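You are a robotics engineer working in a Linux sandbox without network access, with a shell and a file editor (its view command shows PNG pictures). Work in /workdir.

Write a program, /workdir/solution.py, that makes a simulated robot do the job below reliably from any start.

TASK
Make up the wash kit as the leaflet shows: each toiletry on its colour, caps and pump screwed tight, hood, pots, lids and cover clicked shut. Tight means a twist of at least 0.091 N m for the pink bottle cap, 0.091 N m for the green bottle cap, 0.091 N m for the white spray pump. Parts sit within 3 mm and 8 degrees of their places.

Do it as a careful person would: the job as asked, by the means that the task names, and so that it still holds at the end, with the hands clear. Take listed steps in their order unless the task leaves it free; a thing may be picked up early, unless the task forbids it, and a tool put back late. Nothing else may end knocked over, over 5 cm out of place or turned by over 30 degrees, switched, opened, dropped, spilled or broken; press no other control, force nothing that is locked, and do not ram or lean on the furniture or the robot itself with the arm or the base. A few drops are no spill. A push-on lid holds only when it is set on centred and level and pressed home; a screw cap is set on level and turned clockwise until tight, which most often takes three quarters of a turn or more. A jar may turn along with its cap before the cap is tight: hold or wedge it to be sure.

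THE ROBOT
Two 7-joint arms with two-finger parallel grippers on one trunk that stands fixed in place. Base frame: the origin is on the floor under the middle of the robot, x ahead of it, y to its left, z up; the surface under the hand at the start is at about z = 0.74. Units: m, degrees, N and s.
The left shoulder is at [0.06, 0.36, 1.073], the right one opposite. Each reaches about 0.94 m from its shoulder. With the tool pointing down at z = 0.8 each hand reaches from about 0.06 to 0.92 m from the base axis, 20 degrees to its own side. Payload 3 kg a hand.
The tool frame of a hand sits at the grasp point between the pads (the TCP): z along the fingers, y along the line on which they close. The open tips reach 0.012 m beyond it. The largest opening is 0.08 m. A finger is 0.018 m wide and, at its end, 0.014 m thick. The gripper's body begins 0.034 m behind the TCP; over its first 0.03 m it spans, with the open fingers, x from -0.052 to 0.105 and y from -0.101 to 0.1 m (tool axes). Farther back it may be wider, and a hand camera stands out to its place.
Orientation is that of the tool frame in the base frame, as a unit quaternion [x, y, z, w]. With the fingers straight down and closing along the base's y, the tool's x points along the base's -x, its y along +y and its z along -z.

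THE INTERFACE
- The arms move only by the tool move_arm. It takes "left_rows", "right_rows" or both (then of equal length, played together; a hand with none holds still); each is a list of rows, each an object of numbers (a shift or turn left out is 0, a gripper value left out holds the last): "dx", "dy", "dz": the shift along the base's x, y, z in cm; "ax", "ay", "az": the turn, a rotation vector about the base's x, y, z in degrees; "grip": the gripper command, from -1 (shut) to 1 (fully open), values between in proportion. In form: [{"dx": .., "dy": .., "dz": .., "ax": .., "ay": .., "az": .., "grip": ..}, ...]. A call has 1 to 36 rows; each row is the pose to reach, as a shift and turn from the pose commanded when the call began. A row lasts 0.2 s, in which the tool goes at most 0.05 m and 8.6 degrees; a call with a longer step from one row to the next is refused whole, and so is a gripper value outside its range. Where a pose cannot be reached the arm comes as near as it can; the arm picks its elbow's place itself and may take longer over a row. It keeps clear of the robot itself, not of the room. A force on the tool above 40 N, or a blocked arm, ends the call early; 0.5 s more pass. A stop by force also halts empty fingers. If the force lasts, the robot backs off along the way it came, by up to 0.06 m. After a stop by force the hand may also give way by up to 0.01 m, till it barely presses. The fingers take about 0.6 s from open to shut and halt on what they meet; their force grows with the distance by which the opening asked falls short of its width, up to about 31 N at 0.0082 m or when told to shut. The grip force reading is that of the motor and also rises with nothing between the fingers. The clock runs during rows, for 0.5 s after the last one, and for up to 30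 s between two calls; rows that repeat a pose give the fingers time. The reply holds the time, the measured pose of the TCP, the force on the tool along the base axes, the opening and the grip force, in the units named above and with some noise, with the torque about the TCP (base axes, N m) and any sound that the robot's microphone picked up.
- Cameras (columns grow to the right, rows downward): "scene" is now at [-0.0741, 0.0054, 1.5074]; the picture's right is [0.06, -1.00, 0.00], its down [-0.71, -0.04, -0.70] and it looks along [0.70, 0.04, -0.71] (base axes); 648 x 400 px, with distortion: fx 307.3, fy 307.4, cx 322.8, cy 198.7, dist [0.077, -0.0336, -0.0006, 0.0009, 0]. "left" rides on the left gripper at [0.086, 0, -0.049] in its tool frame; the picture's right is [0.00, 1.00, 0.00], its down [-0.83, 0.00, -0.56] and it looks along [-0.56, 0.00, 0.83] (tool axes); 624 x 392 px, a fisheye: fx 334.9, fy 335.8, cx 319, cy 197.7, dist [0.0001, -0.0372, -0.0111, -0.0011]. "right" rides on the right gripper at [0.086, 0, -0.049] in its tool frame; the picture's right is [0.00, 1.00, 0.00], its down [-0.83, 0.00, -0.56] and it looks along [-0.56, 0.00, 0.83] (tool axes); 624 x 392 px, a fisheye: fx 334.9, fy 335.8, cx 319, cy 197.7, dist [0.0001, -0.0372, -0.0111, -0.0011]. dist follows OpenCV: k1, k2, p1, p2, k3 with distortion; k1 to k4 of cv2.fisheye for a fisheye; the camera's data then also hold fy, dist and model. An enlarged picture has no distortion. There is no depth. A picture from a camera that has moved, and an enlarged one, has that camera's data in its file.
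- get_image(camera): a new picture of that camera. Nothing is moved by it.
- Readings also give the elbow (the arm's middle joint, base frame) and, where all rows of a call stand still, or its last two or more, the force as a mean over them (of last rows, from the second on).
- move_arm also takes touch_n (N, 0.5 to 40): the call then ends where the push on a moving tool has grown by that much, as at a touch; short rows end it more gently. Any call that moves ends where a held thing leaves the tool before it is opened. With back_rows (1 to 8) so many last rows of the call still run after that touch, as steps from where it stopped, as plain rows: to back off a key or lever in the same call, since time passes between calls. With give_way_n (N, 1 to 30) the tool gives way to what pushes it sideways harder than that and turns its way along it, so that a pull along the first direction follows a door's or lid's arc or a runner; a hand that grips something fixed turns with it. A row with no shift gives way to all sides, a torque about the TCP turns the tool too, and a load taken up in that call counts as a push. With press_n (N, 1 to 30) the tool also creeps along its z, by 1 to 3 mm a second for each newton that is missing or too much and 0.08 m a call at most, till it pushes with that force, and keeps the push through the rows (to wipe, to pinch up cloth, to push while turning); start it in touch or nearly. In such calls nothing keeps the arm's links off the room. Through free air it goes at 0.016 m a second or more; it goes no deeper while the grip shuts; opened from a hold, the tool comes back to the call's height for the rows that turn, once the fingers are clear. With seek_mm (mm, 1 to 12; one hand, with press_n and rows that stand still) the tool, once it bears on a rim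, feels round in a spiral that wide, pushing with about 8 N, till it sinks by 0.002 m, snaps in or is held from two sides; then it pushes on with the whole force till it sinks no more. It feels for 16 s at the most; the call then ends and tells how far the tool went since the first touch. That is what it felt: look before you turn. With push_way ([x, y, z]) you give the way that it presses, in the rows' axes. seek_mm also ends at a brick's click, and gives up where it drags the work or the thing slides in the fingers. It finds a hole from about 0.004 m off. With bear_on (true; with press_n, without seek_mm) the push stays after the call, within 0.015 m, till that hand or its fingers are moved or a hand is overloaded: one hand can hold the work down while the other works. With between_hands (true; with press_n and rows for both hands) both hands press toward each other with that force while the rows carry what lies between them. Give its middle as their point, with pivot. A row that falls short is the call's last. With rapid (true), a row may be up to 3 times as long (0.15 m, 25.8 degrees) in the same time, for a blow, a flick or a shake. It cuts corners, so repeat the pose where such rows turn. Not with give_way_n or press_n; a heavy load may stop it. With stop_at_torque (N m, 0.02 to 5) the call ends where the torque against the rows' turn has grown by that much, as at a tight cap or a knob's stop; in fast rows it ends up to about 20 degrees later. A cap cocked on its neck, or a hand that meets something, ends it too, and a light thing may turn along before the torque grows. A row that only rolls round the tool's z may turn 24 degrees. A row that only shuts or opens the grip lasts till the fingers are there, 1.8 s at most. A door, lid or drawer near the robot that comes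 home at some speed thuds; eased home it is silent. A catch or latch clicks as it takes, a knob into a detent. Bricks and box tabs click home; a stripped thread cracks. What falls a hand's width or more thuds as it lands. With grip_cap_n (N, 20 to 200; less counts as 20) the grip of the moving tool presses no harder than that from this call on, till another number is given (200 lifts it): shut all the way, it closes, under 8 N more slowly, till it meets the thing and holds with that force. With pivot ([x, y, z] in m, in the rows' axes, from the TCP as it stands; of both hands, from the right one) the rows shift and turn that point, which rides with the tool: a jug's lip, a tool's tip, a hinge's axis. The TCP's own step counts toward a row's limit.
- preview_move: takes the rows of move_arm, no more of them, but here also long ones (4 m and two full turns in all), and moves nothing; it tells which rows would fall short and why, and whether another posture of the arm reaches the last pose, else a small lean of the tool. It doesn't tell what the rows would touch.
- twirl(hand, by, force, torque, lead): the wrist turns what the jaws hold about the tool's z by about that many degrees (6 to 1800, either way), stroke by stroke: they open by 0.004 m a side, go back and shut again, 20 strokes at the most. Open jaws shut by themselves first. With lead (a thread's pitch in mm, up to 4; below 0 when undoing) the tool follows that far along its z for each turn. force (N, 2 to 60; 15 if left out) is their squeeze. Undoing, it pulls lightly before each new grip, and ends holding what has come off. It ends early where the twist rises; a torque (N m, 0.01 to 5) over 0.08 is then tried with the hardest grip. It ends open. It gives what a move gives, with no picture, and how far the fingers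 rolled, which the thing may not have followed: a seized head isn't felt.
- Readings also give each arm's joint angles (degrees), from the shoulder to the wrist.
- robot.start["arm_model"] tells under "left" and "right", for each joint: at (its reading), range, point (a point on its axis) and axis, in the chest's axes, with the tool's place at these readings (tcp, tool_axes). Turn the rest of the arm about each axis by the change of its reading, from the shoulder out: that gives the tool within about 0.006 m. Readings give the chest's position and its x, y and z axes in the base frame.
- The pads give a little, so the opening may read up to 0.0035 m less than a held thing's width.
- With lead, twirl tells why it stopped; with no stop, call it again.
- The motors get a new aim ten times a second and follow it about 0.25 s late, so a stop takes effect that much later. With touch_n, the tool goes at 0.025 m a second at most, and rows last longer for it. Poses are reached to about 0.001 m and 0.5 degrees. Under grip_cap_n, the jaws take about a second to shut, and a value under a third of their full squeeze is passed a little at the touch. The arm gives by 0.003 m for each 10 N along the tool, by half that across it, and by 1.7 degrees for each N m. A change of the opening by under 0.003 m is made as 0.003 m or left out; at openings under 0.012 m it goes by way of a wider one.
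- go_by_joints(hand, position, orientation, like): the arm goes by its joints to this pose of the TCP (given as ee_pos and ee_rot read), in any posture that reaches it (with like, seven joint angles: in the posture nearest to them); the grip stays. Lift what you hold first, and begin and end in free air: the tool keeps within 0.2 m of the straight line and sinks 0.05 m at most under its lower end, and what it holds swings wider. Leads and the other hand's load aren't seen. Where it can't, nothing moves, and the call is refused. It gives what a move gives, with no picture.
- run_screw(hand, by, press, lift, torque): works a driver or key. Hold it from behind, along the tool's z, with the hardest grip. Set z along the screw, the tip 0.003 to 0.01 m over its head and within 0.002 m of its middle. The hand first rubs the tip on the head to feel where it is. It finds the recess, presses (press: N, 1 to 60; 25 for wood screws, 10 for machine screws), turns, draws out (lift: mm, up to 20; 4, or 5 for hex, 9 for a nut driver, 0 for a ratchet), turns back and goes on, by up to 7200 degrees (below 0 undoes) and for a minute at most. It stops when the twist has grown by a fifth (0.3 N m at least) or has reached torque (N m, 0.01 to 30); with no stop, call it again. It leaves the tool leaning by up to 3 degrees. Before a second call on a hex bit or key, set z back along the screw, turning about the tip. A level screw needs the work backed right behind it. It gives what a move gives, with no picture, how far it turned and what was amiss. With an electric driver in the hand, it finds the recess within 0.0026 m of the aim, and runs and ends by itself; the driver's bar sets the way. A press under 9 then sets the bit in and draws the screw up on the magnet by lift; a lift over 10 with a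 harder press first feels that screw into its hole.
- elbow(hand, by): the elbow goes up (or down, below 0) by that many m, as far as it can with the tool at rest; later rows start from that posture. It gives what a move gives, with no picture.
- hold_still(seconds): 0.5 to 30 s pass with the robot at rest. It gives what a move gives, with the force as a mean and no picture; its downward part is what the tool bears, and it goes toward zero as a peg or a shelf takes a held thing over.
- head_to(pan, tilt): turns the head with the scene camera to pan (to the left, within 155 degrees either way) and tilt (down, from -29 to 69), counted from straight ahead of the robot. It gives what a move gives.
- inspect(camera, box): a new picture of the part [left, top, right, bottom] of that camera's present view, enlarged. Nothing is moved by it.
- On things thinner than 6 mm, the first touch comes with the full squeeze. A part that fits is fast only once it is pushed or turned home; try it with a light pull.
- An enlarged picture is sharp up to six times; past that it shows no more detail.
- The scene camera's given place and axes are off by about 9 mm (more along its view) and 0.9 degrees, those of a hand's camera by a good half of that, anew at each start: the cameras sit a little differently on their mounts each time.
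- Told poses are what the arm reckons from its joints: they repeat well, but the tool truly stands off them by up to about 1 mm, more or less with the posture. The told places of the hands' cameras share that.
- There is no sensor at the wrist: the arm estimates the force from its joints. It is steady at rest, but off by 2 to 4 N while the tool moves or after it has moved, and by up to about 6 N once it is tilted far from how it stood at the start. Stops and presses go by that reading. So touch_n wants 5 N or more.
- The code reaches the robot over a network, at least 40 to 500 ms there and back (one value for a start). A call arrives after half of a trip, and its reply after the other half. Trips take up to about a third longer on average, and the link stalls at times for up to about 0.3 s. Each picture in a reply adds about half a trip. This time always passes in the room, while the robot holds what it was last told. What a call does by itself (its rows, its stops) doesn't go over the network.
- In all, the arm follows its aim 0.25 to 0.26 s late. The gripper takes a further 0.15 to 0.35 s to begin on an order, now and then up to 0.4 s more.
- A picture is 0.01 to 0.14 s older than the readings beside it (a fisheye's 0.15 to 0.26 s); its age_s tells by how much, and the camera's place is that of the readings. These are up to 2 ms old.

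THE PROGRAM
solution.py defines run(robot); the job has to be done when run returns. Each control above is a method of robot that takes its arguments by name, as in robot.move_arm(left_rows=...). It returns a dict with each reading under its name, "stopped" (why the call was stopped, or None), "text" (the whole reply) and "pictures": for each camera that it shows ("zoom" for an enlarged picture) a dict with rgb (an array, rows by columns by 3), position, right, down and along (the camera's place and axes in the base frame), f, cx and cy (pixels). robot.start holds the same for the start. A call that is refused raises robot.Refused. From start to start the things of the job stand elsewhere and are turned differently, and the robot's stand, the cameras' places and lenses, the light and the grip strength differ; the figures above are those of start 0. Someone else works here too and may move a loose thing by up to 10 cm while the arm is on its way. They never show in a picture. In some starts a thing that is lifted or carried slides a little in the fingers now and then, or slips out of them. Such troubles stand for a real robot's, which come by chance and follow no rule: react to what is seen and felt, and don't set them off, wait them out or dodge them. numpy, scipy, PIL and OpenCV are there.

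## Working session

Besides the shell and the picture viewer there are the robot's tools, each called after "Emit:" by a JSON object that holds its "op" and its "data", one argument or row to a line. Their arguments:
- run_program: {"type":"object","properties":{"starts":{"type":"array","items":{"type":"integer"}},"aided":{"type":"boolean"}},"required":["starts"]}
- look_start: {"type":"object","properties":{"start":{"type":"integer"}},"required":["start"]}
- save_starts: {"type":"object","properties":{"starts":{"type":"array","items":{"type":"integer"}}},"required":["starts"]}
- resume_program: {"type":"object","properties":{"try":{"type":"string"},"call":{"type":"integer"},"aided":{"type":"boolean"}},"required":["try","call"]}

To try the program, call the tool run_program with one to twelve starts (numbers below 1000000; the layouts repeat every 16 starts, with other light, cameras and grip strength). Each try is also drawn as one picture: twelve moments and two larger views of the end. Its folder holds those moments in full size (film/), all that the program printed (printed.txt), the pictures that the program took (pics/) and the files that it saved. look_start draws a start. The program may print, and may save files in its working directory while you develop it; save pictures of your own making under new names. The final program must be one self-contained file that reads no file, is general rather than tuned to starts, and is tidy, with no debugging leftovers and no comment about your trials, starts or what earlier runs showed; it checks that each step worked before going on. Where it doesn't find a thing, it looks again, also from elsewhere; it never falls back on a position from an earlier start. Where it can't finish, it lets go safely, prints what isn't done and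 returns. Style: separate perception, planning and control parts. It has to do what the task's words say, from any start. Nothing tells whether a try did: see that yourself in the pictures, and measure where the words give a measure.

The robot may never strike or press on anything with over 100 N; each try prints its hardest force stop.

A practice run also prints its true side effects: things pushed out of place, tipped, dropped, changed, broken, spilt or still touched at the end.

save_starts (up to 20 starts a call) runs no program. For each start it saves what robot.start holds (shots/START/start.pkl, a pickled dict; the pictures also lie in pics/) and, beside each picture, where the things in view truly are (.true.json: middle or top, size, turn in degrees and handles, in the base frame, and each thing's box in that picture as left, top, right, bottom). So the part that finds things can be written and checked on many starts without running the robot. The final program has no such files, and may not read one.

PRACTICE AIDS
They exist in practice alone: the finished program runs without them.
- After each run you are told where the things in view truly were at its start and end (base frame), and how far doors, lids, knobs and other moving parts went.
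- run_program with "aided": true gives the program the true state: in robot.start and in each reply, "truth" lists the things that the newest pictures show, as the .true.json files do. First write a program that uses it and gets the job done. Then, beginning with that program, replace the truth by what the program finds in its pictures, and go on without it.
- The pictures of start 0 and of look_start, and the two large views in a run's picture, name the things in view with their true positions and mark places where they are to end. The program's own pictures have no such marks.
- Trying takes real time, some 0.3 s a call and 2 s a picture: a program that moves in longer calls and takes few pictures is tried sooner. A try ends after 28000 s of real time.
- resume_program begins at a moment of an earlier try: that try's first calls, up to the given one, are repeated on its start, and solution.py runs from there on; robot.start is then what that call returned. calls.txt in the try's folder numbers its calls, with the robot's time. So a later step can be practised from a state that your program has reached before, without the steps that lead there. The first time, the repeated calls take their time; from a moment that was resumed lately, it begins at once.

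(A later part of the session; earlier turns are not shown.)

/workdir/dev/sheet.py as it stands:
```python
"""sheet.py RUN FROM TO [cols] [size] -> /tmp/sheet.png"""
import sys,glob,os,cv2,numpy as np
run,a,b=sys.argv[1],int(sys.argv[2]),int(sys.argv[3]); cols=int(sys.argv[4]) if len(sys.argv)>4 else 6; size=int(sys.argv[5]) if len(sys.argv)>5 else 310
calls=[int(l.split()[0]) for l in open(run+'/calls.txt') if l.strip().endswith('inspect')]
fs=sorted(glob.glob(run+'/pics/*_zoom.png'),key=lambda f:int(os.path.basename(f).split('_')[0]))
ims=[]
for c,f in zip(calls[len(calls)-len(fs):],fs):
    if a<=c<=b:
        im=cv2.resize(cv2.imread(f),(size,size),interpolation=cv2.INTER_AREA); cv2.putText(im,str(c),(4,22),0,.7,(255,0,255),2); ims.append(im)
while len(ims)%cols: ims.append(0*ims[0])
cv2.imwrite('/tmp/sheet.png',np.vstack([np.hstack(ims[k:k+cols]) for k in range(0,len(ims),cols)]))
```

Emit:
{"op": "run_program", "data": {
  "starts": [124,125,126,127,128,129,130,131,132,133,134,135]
}}

```text
start 124: the program ran to its end; ended at 1717 s after 865 calls; force stops 0; side effects: none; picture: runs/058_start124/film.png
truly, at the start (base frame, m): grey wash case middle [0.737, -0.024, 0.752], turned -102.0 degrees; long divider middle [0.85, 0.205, 0.757], turned -82.0 degrees; short divider middle [0.81, 0.199, 0.757], turned -82.0 degrees; short divider middle [0.77, 0.193, 0.757], turned -82.0 degrees; pink travel bottle middle [0.572, 0.029, 0.777], turned -89.0 degrees; white bottle nozzle middle [0.69, -0.268, 0.756], turned -89.0 degrees; green travel bottle middle [0.674, 0.231, 0.777], turned -97.0 degrees; white bottle nozzle middle [0.692, -0.326, 0.756], turned -89.0 degrees; blue spray bottle middle [0.771, 0.358, 0.777], turned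 -64.0 degrees; orange cream pot middle [0.595, 0.148, 0.753], turned -62.0 degrees; yellow soap holder middle [0.601, 0.235, 0.748], turned -79.0 degrees; small soap cake middle [0.658, 0.305, 0.75], turned -127.0 degrees; small black tube middle [0.618, 0.455, 0.784], turned -86.0 degrees; pink bottle cap middle [0.55, -0.14, 0.752], turned -109.0 degrees; green bottle cap middle [0.625, -0.143, 0.752], turned -82.0 degrees; white spray pump middle [0.693, -0.404, 0.795], turned -89.0 degrees
truly, at the end (base frame, m): grey wash case middle [0.674, 0.007, 0.752], turned -91.0 degrees; long divider middle [0.674, 0.007, 0.753], turned -92.0 degrees; short divider middle [0.674, 0.033, 0.753], turned -1.0 degrees; short divider middle [0.673, -0.02, 0.753], turned -1.0 degrees; pink travel bottle middle [0.702, 0.059, 0.781], turned -92.0 degrees; white bottle nozzle middle [0.702, 0.059, 0.819], turned -78.0 degrees; green travel bottle middle [0.701, 0.006, 0.781], turned -91.0 degrees; white bottle nozzle middle [0.701, 0.007, 0.819], turned -132.0 degrees; blue spray bottle middle [0.701, -0.048, 0.781], turned -92.0 degrees; orange cream pot middle [0.648, 0.061, 0.757], turned -61.0 degrees; yellow soap holder middle [0.648, 0.007, 0.752], turned -91.0 degrees; small soap cake middle [0.649, 0.007, 0.758], turned 90.0 degrees; small black tube middle [0.646, -0.046, 0.788], turned -91.0 degrees; pink bottle cap middle [0.702, 0.059, 0.819], turned -112.0 degrees; green bottle cap middle [0.701, 0.006, 0.819], turned -83.0 degrees; white spray pump middle [0.701, -0.048, 0.796], turned -94.0 degrees
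The wash kit is made up.

start 125: the program ran to its end; ended at 1489 s after 825 calls; force stops 0; side effects: none; picture: runs/058_start125/film.png
truly, at the start (base frame, m): grey wash case middle [0.742, -0.008, 0.752], turned -109.0 degrees; long divider middle [0.843, 0.259, 0.757], turned -85.0 degrees; short divider middle [0.803, 0.255, 0.757], turned -85.0 degrees; short divider middle [0.763, 0.251, 0.757], turned -85.0 degrees; pink travel bottle middle [0.66, 0.147, 0.777], turned -94.0 degrees; white bottle nozzle middle [0.699, -0.215, 0.756], turned -96.0 degrees; green travel bottle middle [0.698, 0.224, 0.777], turned -100.0 degrees; white bottle nozzle middle [0.693, -0.273, 0.756], turned -96.0 degrees; blue spray bottle middle [0.673, 0.286, 0.777], turned -91.0 degrees; orange cream pot middle [0.598, 0.158, 0.753], turned -88.0 degrees; yellow soap holder middle [0.572, 0.24, 0.748], turned -81.0 degrees; small soap cake middle [0.574, 0.327, 0.75], turned -97.0 degrees; small black tube middle [0.628, 0.438, 0.784], turned -45.0 degrees; pink bottle cap middle [0.603, -0.248, 0.752], turned -118.0 degrees; green bottle cap middle [0.581, -0.15, 0.752], turned -99.0 degrees; white spray pump middle [0.685, -0.35, 0.795], turned -96.0 degrees
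truly, at the end (base frame, m): grey wash case middle [0.674, 0.002, 0.752], turned -91.0 degrees; long divider middle [0.674, 0.002, 0.753], turned -91.0 degrees; short divider middle [0.674, 0.029, 0.753], turned -1.0 degrees; short divider middle [0.673, -0.025, 0.753], turned -1.0 degrees; pink travel bottle middle [0.702, 0.055, 0.781], turned -92.0 degrees; white bottle nozzle middle [0.702, 0.055, 0.819], turned -75.0 degrees; green travel bottle middle [0.702, 0.001, 0.781], turned -90.0 degrees; white bottle nozzle middle [0.701, 0.001, 0.819], turned -28.0 degrees; blue spray bottle middle [0.7, -0.053, 0.781], turned -90.0 degrees; orange cream pot middle [0.647, 0.055, 0.757], turned -94.0 degrees; yellow soap holder middle [0.646, 0.002, 0.752], turned -91.0 degrees; small soap cake middle [0.646, 0.003, 0.758], turned 179.0 degrees; small black tube middle [0.647, -0.053, 0.788], turned -90.0 degrees; pink bottle cap middle [0.702, 0.055, 0.819], turned -121.0 degrees; green bottle cap middle [0.702, 0.001, 0.819], turned -98.0 degrees; white spray pump middle [0.7, -0.053, 0.797], turned -82.0 degrees
The wash kit is made up.

start 126: the program ran to its end; ended at 1991 s after 992 calls; force stops 0; side effects: none; picture: runs/058_start126/film.png
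truly, at the start (base frame, m): grey wash case middle [0.765, 0.016, 0.752], turned -88.0 degrees; long divider middle [0.882, 0.326, 0.757], turned -71.0 degrees; short divider middle [0.845, 0.313, 0.757], turned -71.0 degrees; short divider middle [0.807, 0.3, 0.757], turned -71.0 degrees; pink travel bottle middle [0.732, 0.158, 0.777], turned -57.0 degrees; white bottle nozzle middle [0.696, -0.14, 0.756], turned -98.0 degrees; green travel bottle middle [0.678, 0.225, 0.777], turned -96.0 degrees; white bottle nozzle middle [0.689, -0.197, 0.756], turned -98.0 degrees; blue spray bottle middle [0.715, 0.29, 0.777], turned -76.0 degrees; orange cream pot middle [0.65, 0.072, 0.753], turned -91.0 degrees; yellow soap holder middle [0.596, 0.164, 0.748], turned -93.0 degrees; small soap cake middle [0.634, 0.323, 0.75], turned -90.0 degrees; small black tube middle [0.64, 0.428, 0.784], turned -86.0 degrees; pink bottle cap middle [0.612, -0.229, 0.752], turned -127.0 degrees; green bottle cap middle [0.595, -0.168, 0.752], turned -100.0 degrees; white spray pump middle [0.678, -0.275, 0.795], turned -98.0 degrees
truly, at the end (base frame, m): grey wash case middle [0.673, 0.003, 0.752], turned -91.0 degrees; long divider middle [0.673, 0.003, 0.753], turned -91.0 degrees; short divider middle [0.672, 0.03, 0.753], turned -1.0 degrees; short divider middle [0.672, -0.024, 0.753], turned -1.0 degrees; pink travel bottle middle [0.7, 0.057, 0.781], turned -90.0 degrees; white bottle nozzle middle [0.7, 0.057, 0.819], turned -116.0 degrees; green travel bottle middle [0.7, 0.003, 0.781], turned -92.0 degrees; white bottle nozzle middle [0.7, 0.003, 0.819], turned -19.0 degrees; blue spray bottle middle [0.699, -0.051, 0.781], turned -92.0 degrees; orange cream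 pot middle [0.645, 0.057, 0.757], turned -108.0 degrees; yellow soap holder middle [0.644, 0.004, 0.752], turned -90.0 degrees; small soap cake middle [0.643, 0.005, 0.758], turned 180.0 degrees; small black tube middle [0.646, -0.051, 0.788], turned -91.0 degrees; pink bottle cap middle [0.7, 0.057, 0.819], turned -114.0 degrees; green bottle cap middle [0.7, 0.003, 0.819], turned -102.0 degrees; white spray pump middle [0.699, -0.051, 0.796], turned -108.0 degrees
The wash kit is made up.

start 127: the program ran to its end; ended at 1570 s after 854 calls; force stops 0; side effects: none; picture: runs/058_start127/film.png
truly, at the start (base frame, m): grey wash case middle [0.692, 0.013, 0.752], turned -96.0 degrees; long divider middle [0.891, 0.308, 0.757], turned -96.0 degrees; short divider middle [0.852, 0.312, 0.757], turned -96.0 degrees; short divider middle [0.812, 0.316, 0.757], turned -96.0 degrees; pink travel bottle middle [0.707, 0.165, 0.777], turned -67.0 degrees; white bottle nozzle middle [0.688, -0.259, 0.756], turned -96.0 degrees; green travel bottle middle [0.665, 0.245, 0.777], turned -93.0 degrees; white bottle nozzle middle [0.682, -0.317, 0.756], turned -96.0 degrees; blue spray bottle middle [0.657, 0.321, 0.777], turned -82.0 degrees; orange cream pot middle [0.551, 0.03, 0.753], turned -96.0 degrees; yellow soap holder middle [0.603, 0.206, 0.748], turned -83.0 degrees; small soap cake middle [0.557, 0.333, 0.75], turned -108.0 degrees; small black tube middle [0.568, 0.393, 0.784], turned -76.0 degrees; pink bottle cap middle [0.659, -0.181, 0.752], turned -103.0 degrees; green bottle cap middle [0.584, -0.205, 0.752], turned -106.0 degrees; white spray pump middle [0.674, -0.394, 0.795], turned -96.0 degrees
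truly, at the end (base frame, m): grey wash case middle [0.672, 0.002, 0.752], turned -91.0 degrees; long divider middle [0.672, 0.003, 0.753], turned -91.0 degrees; short divider middle [0.672, 0.029, 0.753], turned -1.0 degrees; short divider middle [0.671, -0.025, 0.753], turned 0.0 degrees; pink travel bottle middle [0.701, 0.056, 0.781], turned -92.0 degrees; white bottle nozzle middle [0.701, 0.057, 0.819], turned -78.0 degrees; green travel bottle middle [0.7, 0.002, 0.781], turned -92.0 degrees; white bottle nozzle middle [0.7, 0.002, 0.819], turned -124.0 degrees; blue spray bottle middle [0.699, -0.051, 0.781], turned -89.0 degrees; orange cream pot middle [0.646, 0.057, 0.757], turned -96.0 degrees; yellow soap holder middle [0.645, 0.003, 0.752], turned -91.0 degrees; small soap cake middle [0.644, 0.002, 0.758], turned 179.0 degrees; small black tube middle [0.645, -0.052, 0.788], turned -91.0 degrees; pink bottle cap middle [0.701, 0.056, 0.819], turned -107.0 degrees; green bottle cap middle [0.7, 0.002, 0.819], turned -112.0 degrees; white spray pump middle [0.699, -0.051, 0.796], turned -88.0 degrees
The wash kit is made up.

start 128: the program ran to its end; ended at 1563 s after 823 calls; force stops 0; side effects: none; picture: runs/058_start128/film.png
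truly, at the start (base frame, m): grey wash case middle [0.72, -0.003, 0.752], turned -55.0 degrees; long divider middle [0.888, 0.297, 0.757], turned -117.0 degrees; short divider middle [0.853, 0.316, 0.757], turned -117.0 degrees; short divider middle [0.817, 0.334, 0.757], turned -117.0 degrees; pink travel bottle middle [0.567, 0.065, 0.777], turned -73.0 degrees; white bottle nozzle middle [0.681, -0.214, 0.756], turned -85.0 degrees; green travel bottle middle [0.789, 0.15, 0.777], turned -55.0 degrees; white bottle nozzle middle [0.686, -0.272, 0.756], turned -85.0 degrees; blue spray bottle middle [0.665, 0.259, 0.777], turned -74.0 degrees; orange cream pot middle [0.679, 0.166, 0.753], turned -98.0 degrees; yellow soap holder middle [0.592, 0.154, 0.748], turned -71.0 degrees; small soap cake middle [0.564, 0.346, 0.75], turned -91.0 degrees; small black tube middle [0.552, 0.409, 0.784], turned -63.0 degrees; pink bottle cap middle [0.62, -0.215, 0.752], turned -86.0 degrees; green bottle cap middle [0.627, -0.144, 0.752], turned -59.0 degrees; white spray pump middle [0.693, -0.35, 0.795], turned -85.0 degrees
truly, at the end (base frame, m): grey wash case middle [0.672, 0.005, 0.752], turned -91.0 degrees; long divider middle [0.672, 0.005, 0.753], turned -91.0 degrees; short divider middle [0.672, 0.032, 0.753], turned 179.0 degrees; short divider middle [0.672, -0.022, 0.753], turned 179.0 degrees; pink travel bottle middle [0.7, 0.058, 0.781], turned -90.0 degrees; white bottle nozzle middle [0.7, 0.058, 0.819], turned -90.0 degrees; green travel bottle middle [0.699, 0.005, 0.781], turned -91.0 degrees; white bottle nozzle middle [0.699, 0.005, 0.819], turned -104.0 degrees; blue spray bottle middle [0.698, -0.05, 0.781], turned -90.0 degrees; orange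 cream pot middle [0.644, 0.058, 0.757], turned -100.0 degrees; yellow soap holder middle [0.645, 0.005, 0.752], turned -90.0 degrees; small soap cake middle [0.645, 0.004, 0.758], turned -3.0 degrees; small black tube middle [0.644, -0.049, 0.788], turned -90.0 degrees; pink bottle cap middle [0.7, 0.058, 0.819], turned -72.0 degrees; green bottle cap middle [0.699, 0.005, 0.819], turned -62.0 degrees; white spray pump middle [0.698, -0.05, 0.797], turned -91.0 degrees
The wash kit is made up.

start 129: the program ran to its end; ended at 1694 s after 818 calls; force stops 0; side effects: none; picture: runs/058_start129/film.png
truly, at the start (base frame, m): grey wash case middle [0.697, -0.019, 0.752], turned -86.0 degrees; long divider middle [0.896, 0.296, 0.757], turned -93.0 degrees; short divider middle [0.856, 0.298, 0.757], turned -93.0 degrees; short divider middle [0.816, 0.3, 0.757], turned -93.0 degrees; pink travel bottle middle [0.802, 0.049, 0.777], turned -90.0 degrees; white bottle nozzle middle [0.677, -0.212, 0.756], turned -84.0 degrees; green travel bottle middle [0.831, 0.147, 0.777], turned -74.0 degrees; white bottle nozzle middle [0.684, -0.269, 0.756], turned -84.0 degrees; blue spray bottle middle [0.726, 0.236, 0.777], turned -83.0 degrees; orange cream pot middle [0.636, 0.144, 0.753], turned -81.0 degrees; yellow soap holder middle [0.558, 0.181, 0.748], turned -90.0 degrees; small soap cake middle [0.67, 0.232, 0.75], turned -96.0 degrees; small black tube middle [0.715, 0.45, 0.784], turned -74.0 degrees; pink bottle cap middle [0.585, -0.107, 0.752], turned -128.0 degrees; green bottle cap middle [0.566, -0.177, 0.752], turned -75.0 degrees; white spray pump middle [0.692, -0.347, 0.795], turned -84.0 degrees
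truly, at the end (base frame, m): grey wash case middle [0.674, 0.002, 0.752], turned -91.0 degrees; long divider middle [0.674, 0.002, 0.753], turned -91.0 degrees; short divider middle [0.674, 0.029, 0.753], turned -1.0 degrees; short divider middle [0.673, -0.026, 0.753], turned -1.0 degrees; pink travel bottle middle [0.703, 0.055, 0.781], turned -92.0 degrees; white bottle nozzle middle [0.703, 0.055, 0.819], turned -78.0 degrees; green travel bottle middle [0.701, 0.001, 0.781], turned -90.0 degrees; white bottle nozzle middle [0.701, 0.001, 0.819], turned -17.0 degrees; blue spray bottle middle [0.701, -0.053, 0.781], turned -91.0 degrees; orange cream pot middle [0.648, 0.056, 0.757], turned -83.0 degrees; yellow soap holder middle [0.645, 0.004, 0.752], turned -91.0 degrees; small soap cake middle [0.645, 0.003, 0.758], turned -2.0 degrees; small black tube middle [0.647, -0.051, 0.788], turned -92.0 degrees; pink bottle cap middle [0.703, 0.055, 0.819], turned -130.0 degrees; green bottle cap middle [0.701, 0.001, 0.819], turned -77.0 degrees; white spray pump middle [0.701, -0.053, 0.796], turned -92.0 degrees
The wash kit is made up.

start 130: the program ran to its end; ended at 1514 s after 803 calls; force stops 0; side effects: none; picture: runs/058_start130/film.png
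truly, at the start (base frame, m): grey wash case middle [0.689, 0.006, 0.752], turned -99.0 degrees; long divider middle [0.852, 0.287, 0.757], turned -94.0 degrees; short divider middle [0.812, 0.29, 0.757], turned -94.0 degrees; short divider middle [0.772, 0.293, 0.757], turned -94.0 degrees; pink travel bottle middle [0.728, 0.141, 0.777], turned -83.0 degrees; white bottle nozzle middle [0.722, -0.203, 0.756], turned -105.0 degrees; green travel bottle middle [0.676, 0.212, 0.777], turned -51.0 degrees; white bottle nozzle middle [0.707, -0.259, 0.756], turned -105.0 degrees; blue spray bottle middle [0.679, 0.327, 0.777], turned -93.0 degrees; orange cream pot middle [0.573, 0.167, 0.753], turned -96.0 degrees; yellow soap holder middle [0.573, 0.247, 0.748], turned -81.0 degrees; small soap cake middle [0.601, 0.347, 0.75], turned -92.0 degrees; small black tube middle [0.603, 0.417, 0.784], turned -91.0 degrees; pink bottle cap middle [0.553, -0.208, 0.752], turned -61.0 degrees; green bottle cap middle [0.611, -0.168, 0.752], turned -57.0 degrees; white spray pump middle [0.686, -0.335, 0.795], turned -105.0 degrees
truly, at the end (base frame, m): grey wash case middle [0.672, 0.002, 0.752], turned -91.0 degrees; long divider middle [0.672, 0.002, 0.753], turned -91.0 degrees; short divider middle [0.672, 0.029, 0.753], turned -1.0 degrees; short divider middle [0.671, -0.025, 0.753], turned -1.0 degrees; pink travel bottle middle [0.699, 0.056, 0.781], turned -91.0 degrees; white bottle nozzle middle [0.699, 0.056, 0.819], turned -99.0 degrees; green travel bottle middle [0.699, 0.002, 0.781], turned -91.0 degrees; white bottle nozzle middle [0.699, 0.002, 0.819], turned -97.0 degrees; blue spray bottle middle [0.698, -0.052, 0.781], turned -92.0 degrees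; orange cream pot middle [0.645, 0.056, 0.757], turned -99.0 degrees; yellow soap holder middle [0.645, 0.002, 0.752], turned -91.0 degrees; small soap cake middle [0.646, 0.003, 0.758], turned -180.0 degrees; small black tube middle [0.644, -0.053, 0.788], turned -91.0 degrees; pink bottle cap middle [0.699, 0.056, 0.819], turned -63.0 degrees; green bottle cap middle [0.699, 0.002, 0.819], turned -58.0 degrees; white spray pump middle [0.698, -0.052, 0.796], turned -105.0 degrees
The wash kit is made up.

start 131: the program ran to its end; ended at 1686 s after 874 calls; force stops 0; side effects: none; picture: runs/058_start131/film.png
truly, at the start (base frame, m): grey wash case middle [0.706, -0.019, 0.752], turned -95.0 degrees; long divider middle [0.852, 0.275, 0.757], turned -85.0 degrees; short divider middle [0.812, 0.271, 0.757], turned -85.0 degrees; short divider middle [0.772, 0.267, 0.757], turned -85.0 degrees; pink travel bottle middle [0.825, 0.11, 0.777], turned -104.0 degrees; white bottle nozzle middle [0.711, -0.228, 0.756], turned -99.0 degrees; green travel bottle middle [0.702, 0.155, 0.777], turned -119.0 degrees; white bottle nozzle middle [0.702, -0.286, 0.756], turned -99.0 degrees; blue spray bottle middle [0.684, 0.319, 0.777], turned -84.0 degrees; orange cream pot middle [0.579, 0.126, 0.753], turned -107.0 degrees; yellow soap holder middle [0.693, 0.244, 0.748], turned -106.0 degrees; small soap cake middle [0.601, 0.325, 0.75], turned -108.0 degrees; small black tube middle [0.571, 0.391, 0.784], turned -86.0 degrees; pink bottle cap middle [0.704, -0.159, 0.752], turned -87.0 degrees; green bottle cap middle [0.634, -0.142, 0.752], turned -81.0 degrees; white spray pump middle [0.69, -0.363, 0.795], turned -99.0 degrees
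truly, at the end (base frame, m): grey wash case middle [0.673, 0.0, 0.752], turned -91.0 degrees; long divider middle [0.673, 0.001, 0.753], turned -91.0 degrees; short divider middle [0.672, 0.027, 0.753], turned 0.0 degrees; short divider middle [0.672, -0.027, 0.753], turned -1.0 degrees; pink travel bottle middle [0.702, 0.055, 0.781], turned -91.0 degrees; white bottle nozzle middle [0.702, 0.055, 0.819], turned -106.0 degrees; green travel bottle middle [0.7, 0.0, 0.781], turned -92.0 degrees; white bottle nozzle middle [0.7, 0.0, 0.819], turned -106.0 degrees; blue spray bottle middle [0.7, -0.054, 0.781], turned -91.0 degrees; orange cream pot middle [0.646, 0.055, 0.757], turned -108.0 degrees; yellow soap holder middle [0.644, 0.001, 0.752], turned 178.0 degrees; small soap cake middle [0.644, 0.002, 0.758], turned -1.0 degrees; small black tube middle [0.646, -0.054, 0.788], turned -92.0 degrees; pink bottle cap middle [0.702, 0.055, 0.819], turned -103.0 degrees; green bottle cap middle [0.7, 0.0, 0.819], turned -84.0 degrees; white spray pump middle [0.7, -0.054, 0.796], turned -105.0 degrees
The wash kit is made up.

start 132: the program ran to its end; ended at 1505 s after 830 calls; force stops 0; side effects: none; picture: runs/058_start132/film.png
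truly, at the start (base frame, m): grey wash case middle [0.754, 0.012, 0.752], turned -81.0 degrees; long divider middle [0.854, 0.326, 0.757], turned -98.0 degrees; short divider middle [0.814, 0.331, 0.757], turned -98.0 degrees; short divider middle [0.775, 0.337, 0.757], turned -98.0 degrees; pink travel bottle middle [0.685, 0.146, 0.777], turned -105.0 degrees; white bottle nozzle middle [0.668, -0.227, 0.756], turned -76.0 degrees; green travel bottle middle [0.791, 0.166, 0.777], turned -101.0 degrees; white bottle nozzle middle [0.682, -0.283, 0.756], turned -76.0 degrees; blue spray bottle middle [0.705, 0.263, 0.777], turned -100.0 degrees; orange cream pot middle [0.64, 0.074, 0.753], turned -87.0 degrees; yellow soap holder middle [0.602, 0.223, 0.748], turned -60.0 degrees; small soap cake middle [0.646, 0.334, 0.75], turned -89.0 degrees; small black tube middle [0.551, 0.385, 0.784], turned -71.0 degrees; pink bottle cap middle [0.556, -0.131, 0.752], turned -84.0 degrees; green bottle cap middle [0.564, -0.026, 0.752], turned -78.0 degrees; white spray pump middle [0.701, -0.358, 0.795], turned -76.0 degrees
truly, at the end (base frame, m): grey wash case middle [0.673, 0.002, 0.752], turned -91.0 degrees; long divider middle [0.673, 0.002, 0.753], turned -90.0 degrees; short divider middle [0.673, 0.029, 0.753], turned -1.0 degrees; short divider middle [0.673, -0.025, 0.753], turned -1.0 degrees; pink travel bottle middle [0.701, 0.055, 0.781], turned -91.0 degrees; white bottle nozzle middle [0.701, 0.055, 0.819], turned -63.0 degrees; green travel bottle middle [0.7, 0.001, 0.781], turned -91.0 degrees; white bottle nozzle middle [0.7, 0.001, 0.819], turned -11.0 degrees; blue spray bottle middle [0.7, -0.052, 0.781], turned -88.0 degrees; orange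 cream pot middle [0.646, 0.056, 0.757], turned -58.0 degrees; yellow soap holder middle [0.646, 0.001, 0.752], turned -91.0 degrees; small soap cake middle [0.646, 0.001, 0.758], turned 178.0 degrees; small black tube middle [0.645, -0.051, 0.788], turned -92.0 degrees; pink bottle cap middle [0.701, 0.055, 0.819], turned -84.0 degrees; green bottle cap middle [0.7, 0.001, 0.819], turned -78.0 degrees; white spray pump middle [0.7, -0.052, 0.796], turned -73.0 degrees
The wash kit is made up.

start 133: the program ran to its end; ended at 1630 s after 920 calls; force stops 0; side effects: none; picture: runs/058_start133/film.png
truly, at the start (base frame, m): grey wash case middle [0.754, 0.005, 0.752], turned -94.0 degrees; long divider middle [0.854, 0.261, 0.757], turned -94.0 degrees; short divider middle [0.814, 0.264, 0.757], turned -94.0 degrees; short divider middle [0.774, 0.266, 0.757], turned -94.0 degrees; pink travel bottle middle [0.638, 0.065, 0.777], turned -109.0 degrees; white bottle nozzle middle [0.684, -0.207, 0.756], turned -85.0 degrees; green travel bottle middle [0.706, 0.239, 0.777], turned -96.0 degrees; white bottle nozzle middle [0.689, -0.265, 0.756], turned -85.0 degrees; blue spray bottle middle [0.691, 0.332, 0.777], turned -96.0 degrees; orange cream pot middle [0.669, 0.157, 0.753], turned -104.0 degrees; yellow soap holder middle [0.591, 0.235, 0.748], turned -97.0 degrees; small soap cake middle [0.579, 0.325, 0.75], turned -73.0 degrees; small black tube middle [0.657, 0.463, 0.784], turned -43.0 degrees; pink bottle cap middle [0.553, -0.251, 0.752], turned -105.0 degrees; green bottle cap middle [0.638, -0.038, 0.752], turned -87.0 degrees; white spray pump middle [0.696, -0.343, 0.795], turned -85.0 degrees
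truly, at the end (base frame, m): grey wash case middle [0.674, 0.004, 0.752], turned -91.0 degrees; long divider middle [0.674, 0.004, 0.753], turned -91.0 degrees; short divider middle [0.674, 0.031, 0.753], turned -1.0 degrees; short divider middle [0.673, -0.023, 0.753], turned -1.0 degrees; pink travel bottle middle [0.702, 0.057, 0.781], turned -91.0 degrees; white bottle nozzle middle [0.702, 0.057, 0.819], turned -75.0 degrees; green travel bottle middle [0.701, 0.004, 0.781], turned -91.0 degrees; white bottle nozzle middle [0.7, 0.004, 0.819], turned -28.0 degrees; blue spray bottle middle [0.7, -0.05, 0.781], turned -90.0 degrees; orange cream pot middle [0.649, 0.059, 0.757], turned -150.0 degrees; yellow soap holder middle [0.647, 0.004, 0.752], turned -90.0 degrees; small soap cake middle [0.647, 0.003, 0.758], turned 175.0 degrees; small black tube middle [0.647, -0.05, 0.788], turned -91.0 degrees; pink bottle cap middle [0.702, 0.057, 0.819], turned -103.0 degrees; green bottle cap middle [0.701, 0.004, 0.819], turned -91.0 degrees; white spray pump middle [0.7, -0.05, 0.796], turned -93.0 degrees
The wash kit is made up.

start 134: the program ran to its end; ended at 1890 s after 1016 calls; force stops 0; side effects: none; picture: runs/058_start134/film.png
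truly, at the start (base frame, m): grey wash case middle [0.756, -0.02, 0.752], turned -72.0 degrees; long divider middle [0.864, 0.257, 0.757], turned -92.0 degrees; short divider middle [0.824, 0.258, 0.757], turned -92.0 degrees; short divider middle [0.784, 0.259, 0.757], turned -92.0 degrees; pink travel bottle middle [0.696, 0.131, 0.777], turned -94.0 degrees; white bottle nozzle middle [0.692, -0.228, 0.756], turned -93.0 degrees; green travel bottle middle [0.69, 0.219, 0.777], turned -82.0 degrees; white bottle nozzle middle [0.688, -0.286, 0.756], turned -93.0 degrees; blue spray bottle middle [0.667, 0.313, 0.777], turned -66.0 degrees; orange cream pot middle [0.563, 0.069, 0.753], turned -84.0 degrees; yellow soap holder middle [0.553, 0.258, 0.748], turned -88.0 degrees; small soap cake middle [0.559, 0.352, 0.75], turned -96.0 degrees; small black tube middle [0.614, 0.399, 0.784], turned -71.0 degrees; pink bottle cap middle [0.559, -0.218, 0.752], turned -129.0 degrees; green bottle cap middle [0.631, -0.158, 0.752], turned -99.0 degrees; white spray pump middle [0.684, -0.364, 0.795], turned -93.0 degrees
truly, at the end (base frame, m): grey wash case middle [0.673, 0.001, 0.752], turned -90.0 degrees; long divider middle [0.673, 0.001, 0.754], turned -90.0 degrees; short divider middle [0.673, 0.029, 0.753], turned 0.0 degrees; short divider middle [0.673, -0.026, 0.753], turned 0.0 degrees; pink travel bottle middle [0.697, 0.055, 0.781], turned -101.0 degrees; white bottle nozzle middle [0.697, 0.055, 0.819], turned -96.0 degrees; green travel bottle middle [0.695, 0.001, 0.781], turned -96.0 degrees; white bottle nozzle middle [0.695, 0.001, 0.819], turned -104.0 degrees; blue spray bottle middle [0.531, 0.008, 0.76], turned -23.0 degrees; orange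 cream pot middle [0.645, 0.052, 0.757], turned -80.0 degrees; yellow soap holder middle [0.646, 0.001, 0.752], turned -90.0 degrees; small soap cake middle [0.646, 0.002, 0.758], turned -179.0 degrees; small black tube middle [0.673, -0.056, 0.775], turned -85.0 degrees; pink bottle cap middle [0.697, 0.055, 0.819], turned -150.0 degrees; green bottle cap middle [0.695, 0.001, 0.819], turned -107.0 degrees; white spray pump middle [0.537, 0.021, 0.76], turned -23.0 degrees
The wash kit is made up.

start 135: the program ran to its end; ended at 1622 s after 843 calls; force stops 0; side effects: none; picture: runs/058_start135/film.png
truly, at the start (base frame, m): grey wash case middle [0.696, 0.001, 0.752], turned -109.0 degrees; long divider middle [0.885, 0.318, 0.757], turned -101.0 degrees; short divider middle [0.845, 0.325, 0.757], turned -101.0 degrees; short divider middle [0.806, 0.332, 0.757], turned -101.0 degrees; pink travel bottle middle [0.686, 0.164, 0.777], turned -79.0 degrees; white bottle nozzle middle [0.733, -0.159, 0.756], turned -105.0 degrees; green travel bottle middle [0.714, 0.246, 0.777], turned -102.0 degrees; white bottle nozzle middle [0.718, -0.215, 0.756], turned -105.0 degrees; blue spray bottle middle [0.673, 0.31, 0.777], turned -103.0 degrees; orange cream pot middle [0.569, 0.103, 0.753], turned -102.0 degrees; yellow soap holder middle [0.59, 0.214, 0.748], turned -93.0 degrees; small soap cake middle [0.579, 0.324, 0.75], turned -85.0 degrees; small black tube middle [0.642, 0.459, 0.784], turned -90.0 degrees; pink bottle cap middle [0.596, -0.227, 0.752], turned -55.0 degrees; green bottle cap middle [0.616, -0.16, 0.752], turned -88.0 degrees; white spray pump middle [0.697, -0.29, 0.795], turned -105.0 degrees
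truly, at the end (base frame, m): grey wash case middle [0.672, 0.003, 0.752], turned -91.0 degrees; long divider middle [0.673, 0.004, 0.753], turned -91.0 degrees; short divider middle [0.672, 0.031, 0.753], turned -1.0 degrees; short divider middle [0.672, -0.024, 0.753], turned -1.0 degrees; pink travel bottle middle [0.7, 0.057, 0.781], turned -92.0 degrees; white bottle nozzle middle [0.7, 0.057, 0.819], turned -125.0 degrees; green travel bottle middle [0.699, 0.004, 0.781], turned -91.0 degrees; white bottle nozzle middle [0.699, 0.003, 0.819], turned -114.0 degrees; blue spray bottle middle [0.698, -0.05, 0.781], turned -89.0 degrees; orange cream pot middle [0.646, 0.057, 0.757], turned -104.0 degrees; yellow soap holder middle [0.647, 0.005, 0.752], turned -90.0 degrees; small soap cake middle [0.646, 0.006, 0.758], turned 177.0 degrees; small black tube middle [0.645, -0.05, 0.788], turned -91.0 degrees; pink bottle cap middle [0.7, 0.057, 0.819], turned -57.0 degrees; green bottle cap middle [0.699, 0.004, 0.819], turned -88.0 degrees; white spray pump middle [0.698, -0.05, 0.796], turned -105.0 degrees
The wash kit is made up.
```

```bash
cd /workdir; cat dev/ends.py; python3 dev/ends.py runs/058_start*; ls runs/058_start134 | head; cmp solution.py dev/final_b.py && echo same
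```

```text
"""ends.py RUN... -> /tmp/ends.png : the case before the cover goes on, and the last picture"""
import sys,glob,os,cv2,numpy as np
ims=[]; S=int(os.environ.get('S',320))
for run in sys.argv[1:]:
    fs=sorted(glob.glob(run+'/pics/*_zoom.png'),key=lambda f:int(os.path.basename(f).split('_')[0]))
    for f in (fs[-9],fs[-1]):
        im=cv2.resize(cv2.imread(f),(S,S),interpolation=cv2.INTER_AREA); cv2.putText(im,run.split('start')[1],(4,22),0,.7,(255,0,255),2); ims.append(im)
while len(ims)%6: ims.append(0*ims[0])
cv2.imwrite('/tmp/ends.png',np.vstack([np.hstack(ims[k:k+6]) for k in range(0,len(ims),6)]))
calls.txt
film
film.png
pics
printed.txt
solution.py
same
```

View /workdir/runs/058_start134/film.png

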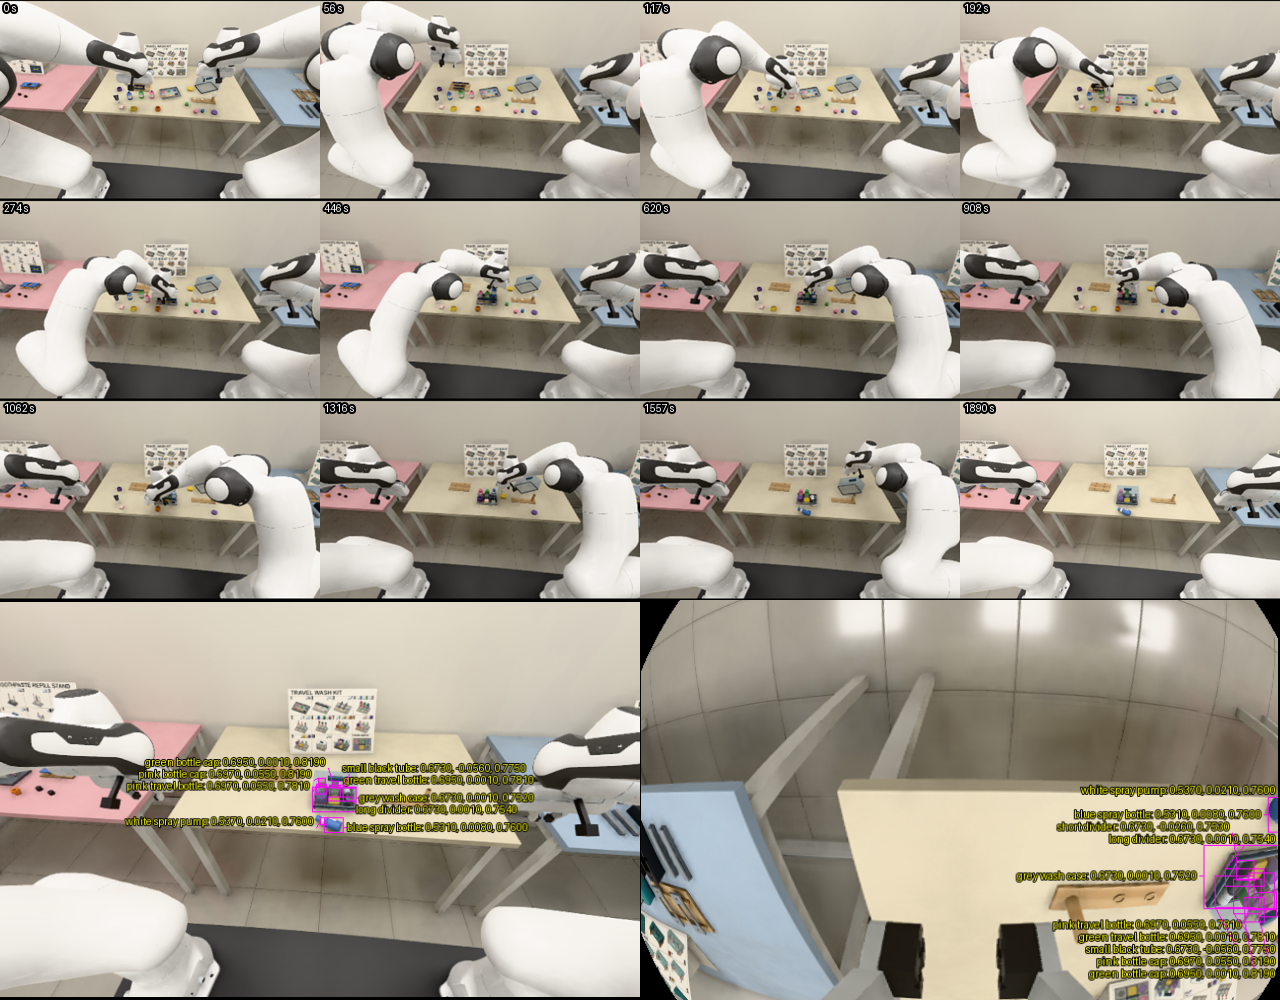

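```bash
cd /workdir; awk '$2>880 && $2<1340 && /inspect/ {printf "%s(%d) ",$1,$2}' runs/058_start134/calls.txt; a=$(awk '$2>900{print $1; exit}' runs/058_start134/calls.txt); b=$(awk '$2>1330{print $1; exit}' runs/058_start134/calls.txt); echo; echo $a $b; python3 dev/sheet.py runs/058_start134 $a $b 9 210
```

```text
513(960) 516(963) 525(976) 527(979) 529(982) 531(985) 534(987) 538(991) 540(997) 541(997) 553(1015) 555(1018) 557(1022) 559(1024) 562(1030) 566(1033) 568(1041) 569(1041) 574(1053) 576(1056) 578(1060) 580(1062) 583(1067) 587(1072) 589(1077) 590(1077) 595(1089) 598(1097) 600(1101) 602(1104) 605(1107) 609(1111) 611(1120) 612(1120) 619(1133) 621(1136) 623(1140) 625(1144) 628(1149) 632(1153) 634(1161) 635(1161) 640(1173) 642(1177) 644(1182) 646(1186) 649(1189) 653(1193) 655(1202) 656(1202) 667(1217) 677(1232) 680(1236) 688(1247) 691(1257) 693(1261) 695(1264) 698(1269) 700(1272) 703(1276) 707(1281) 709(1290) 719(1308) 721(1312) 723(1316) 726(1319) 730(1323) 732(1331) 733(1331) 738(1338) 
488 731
```

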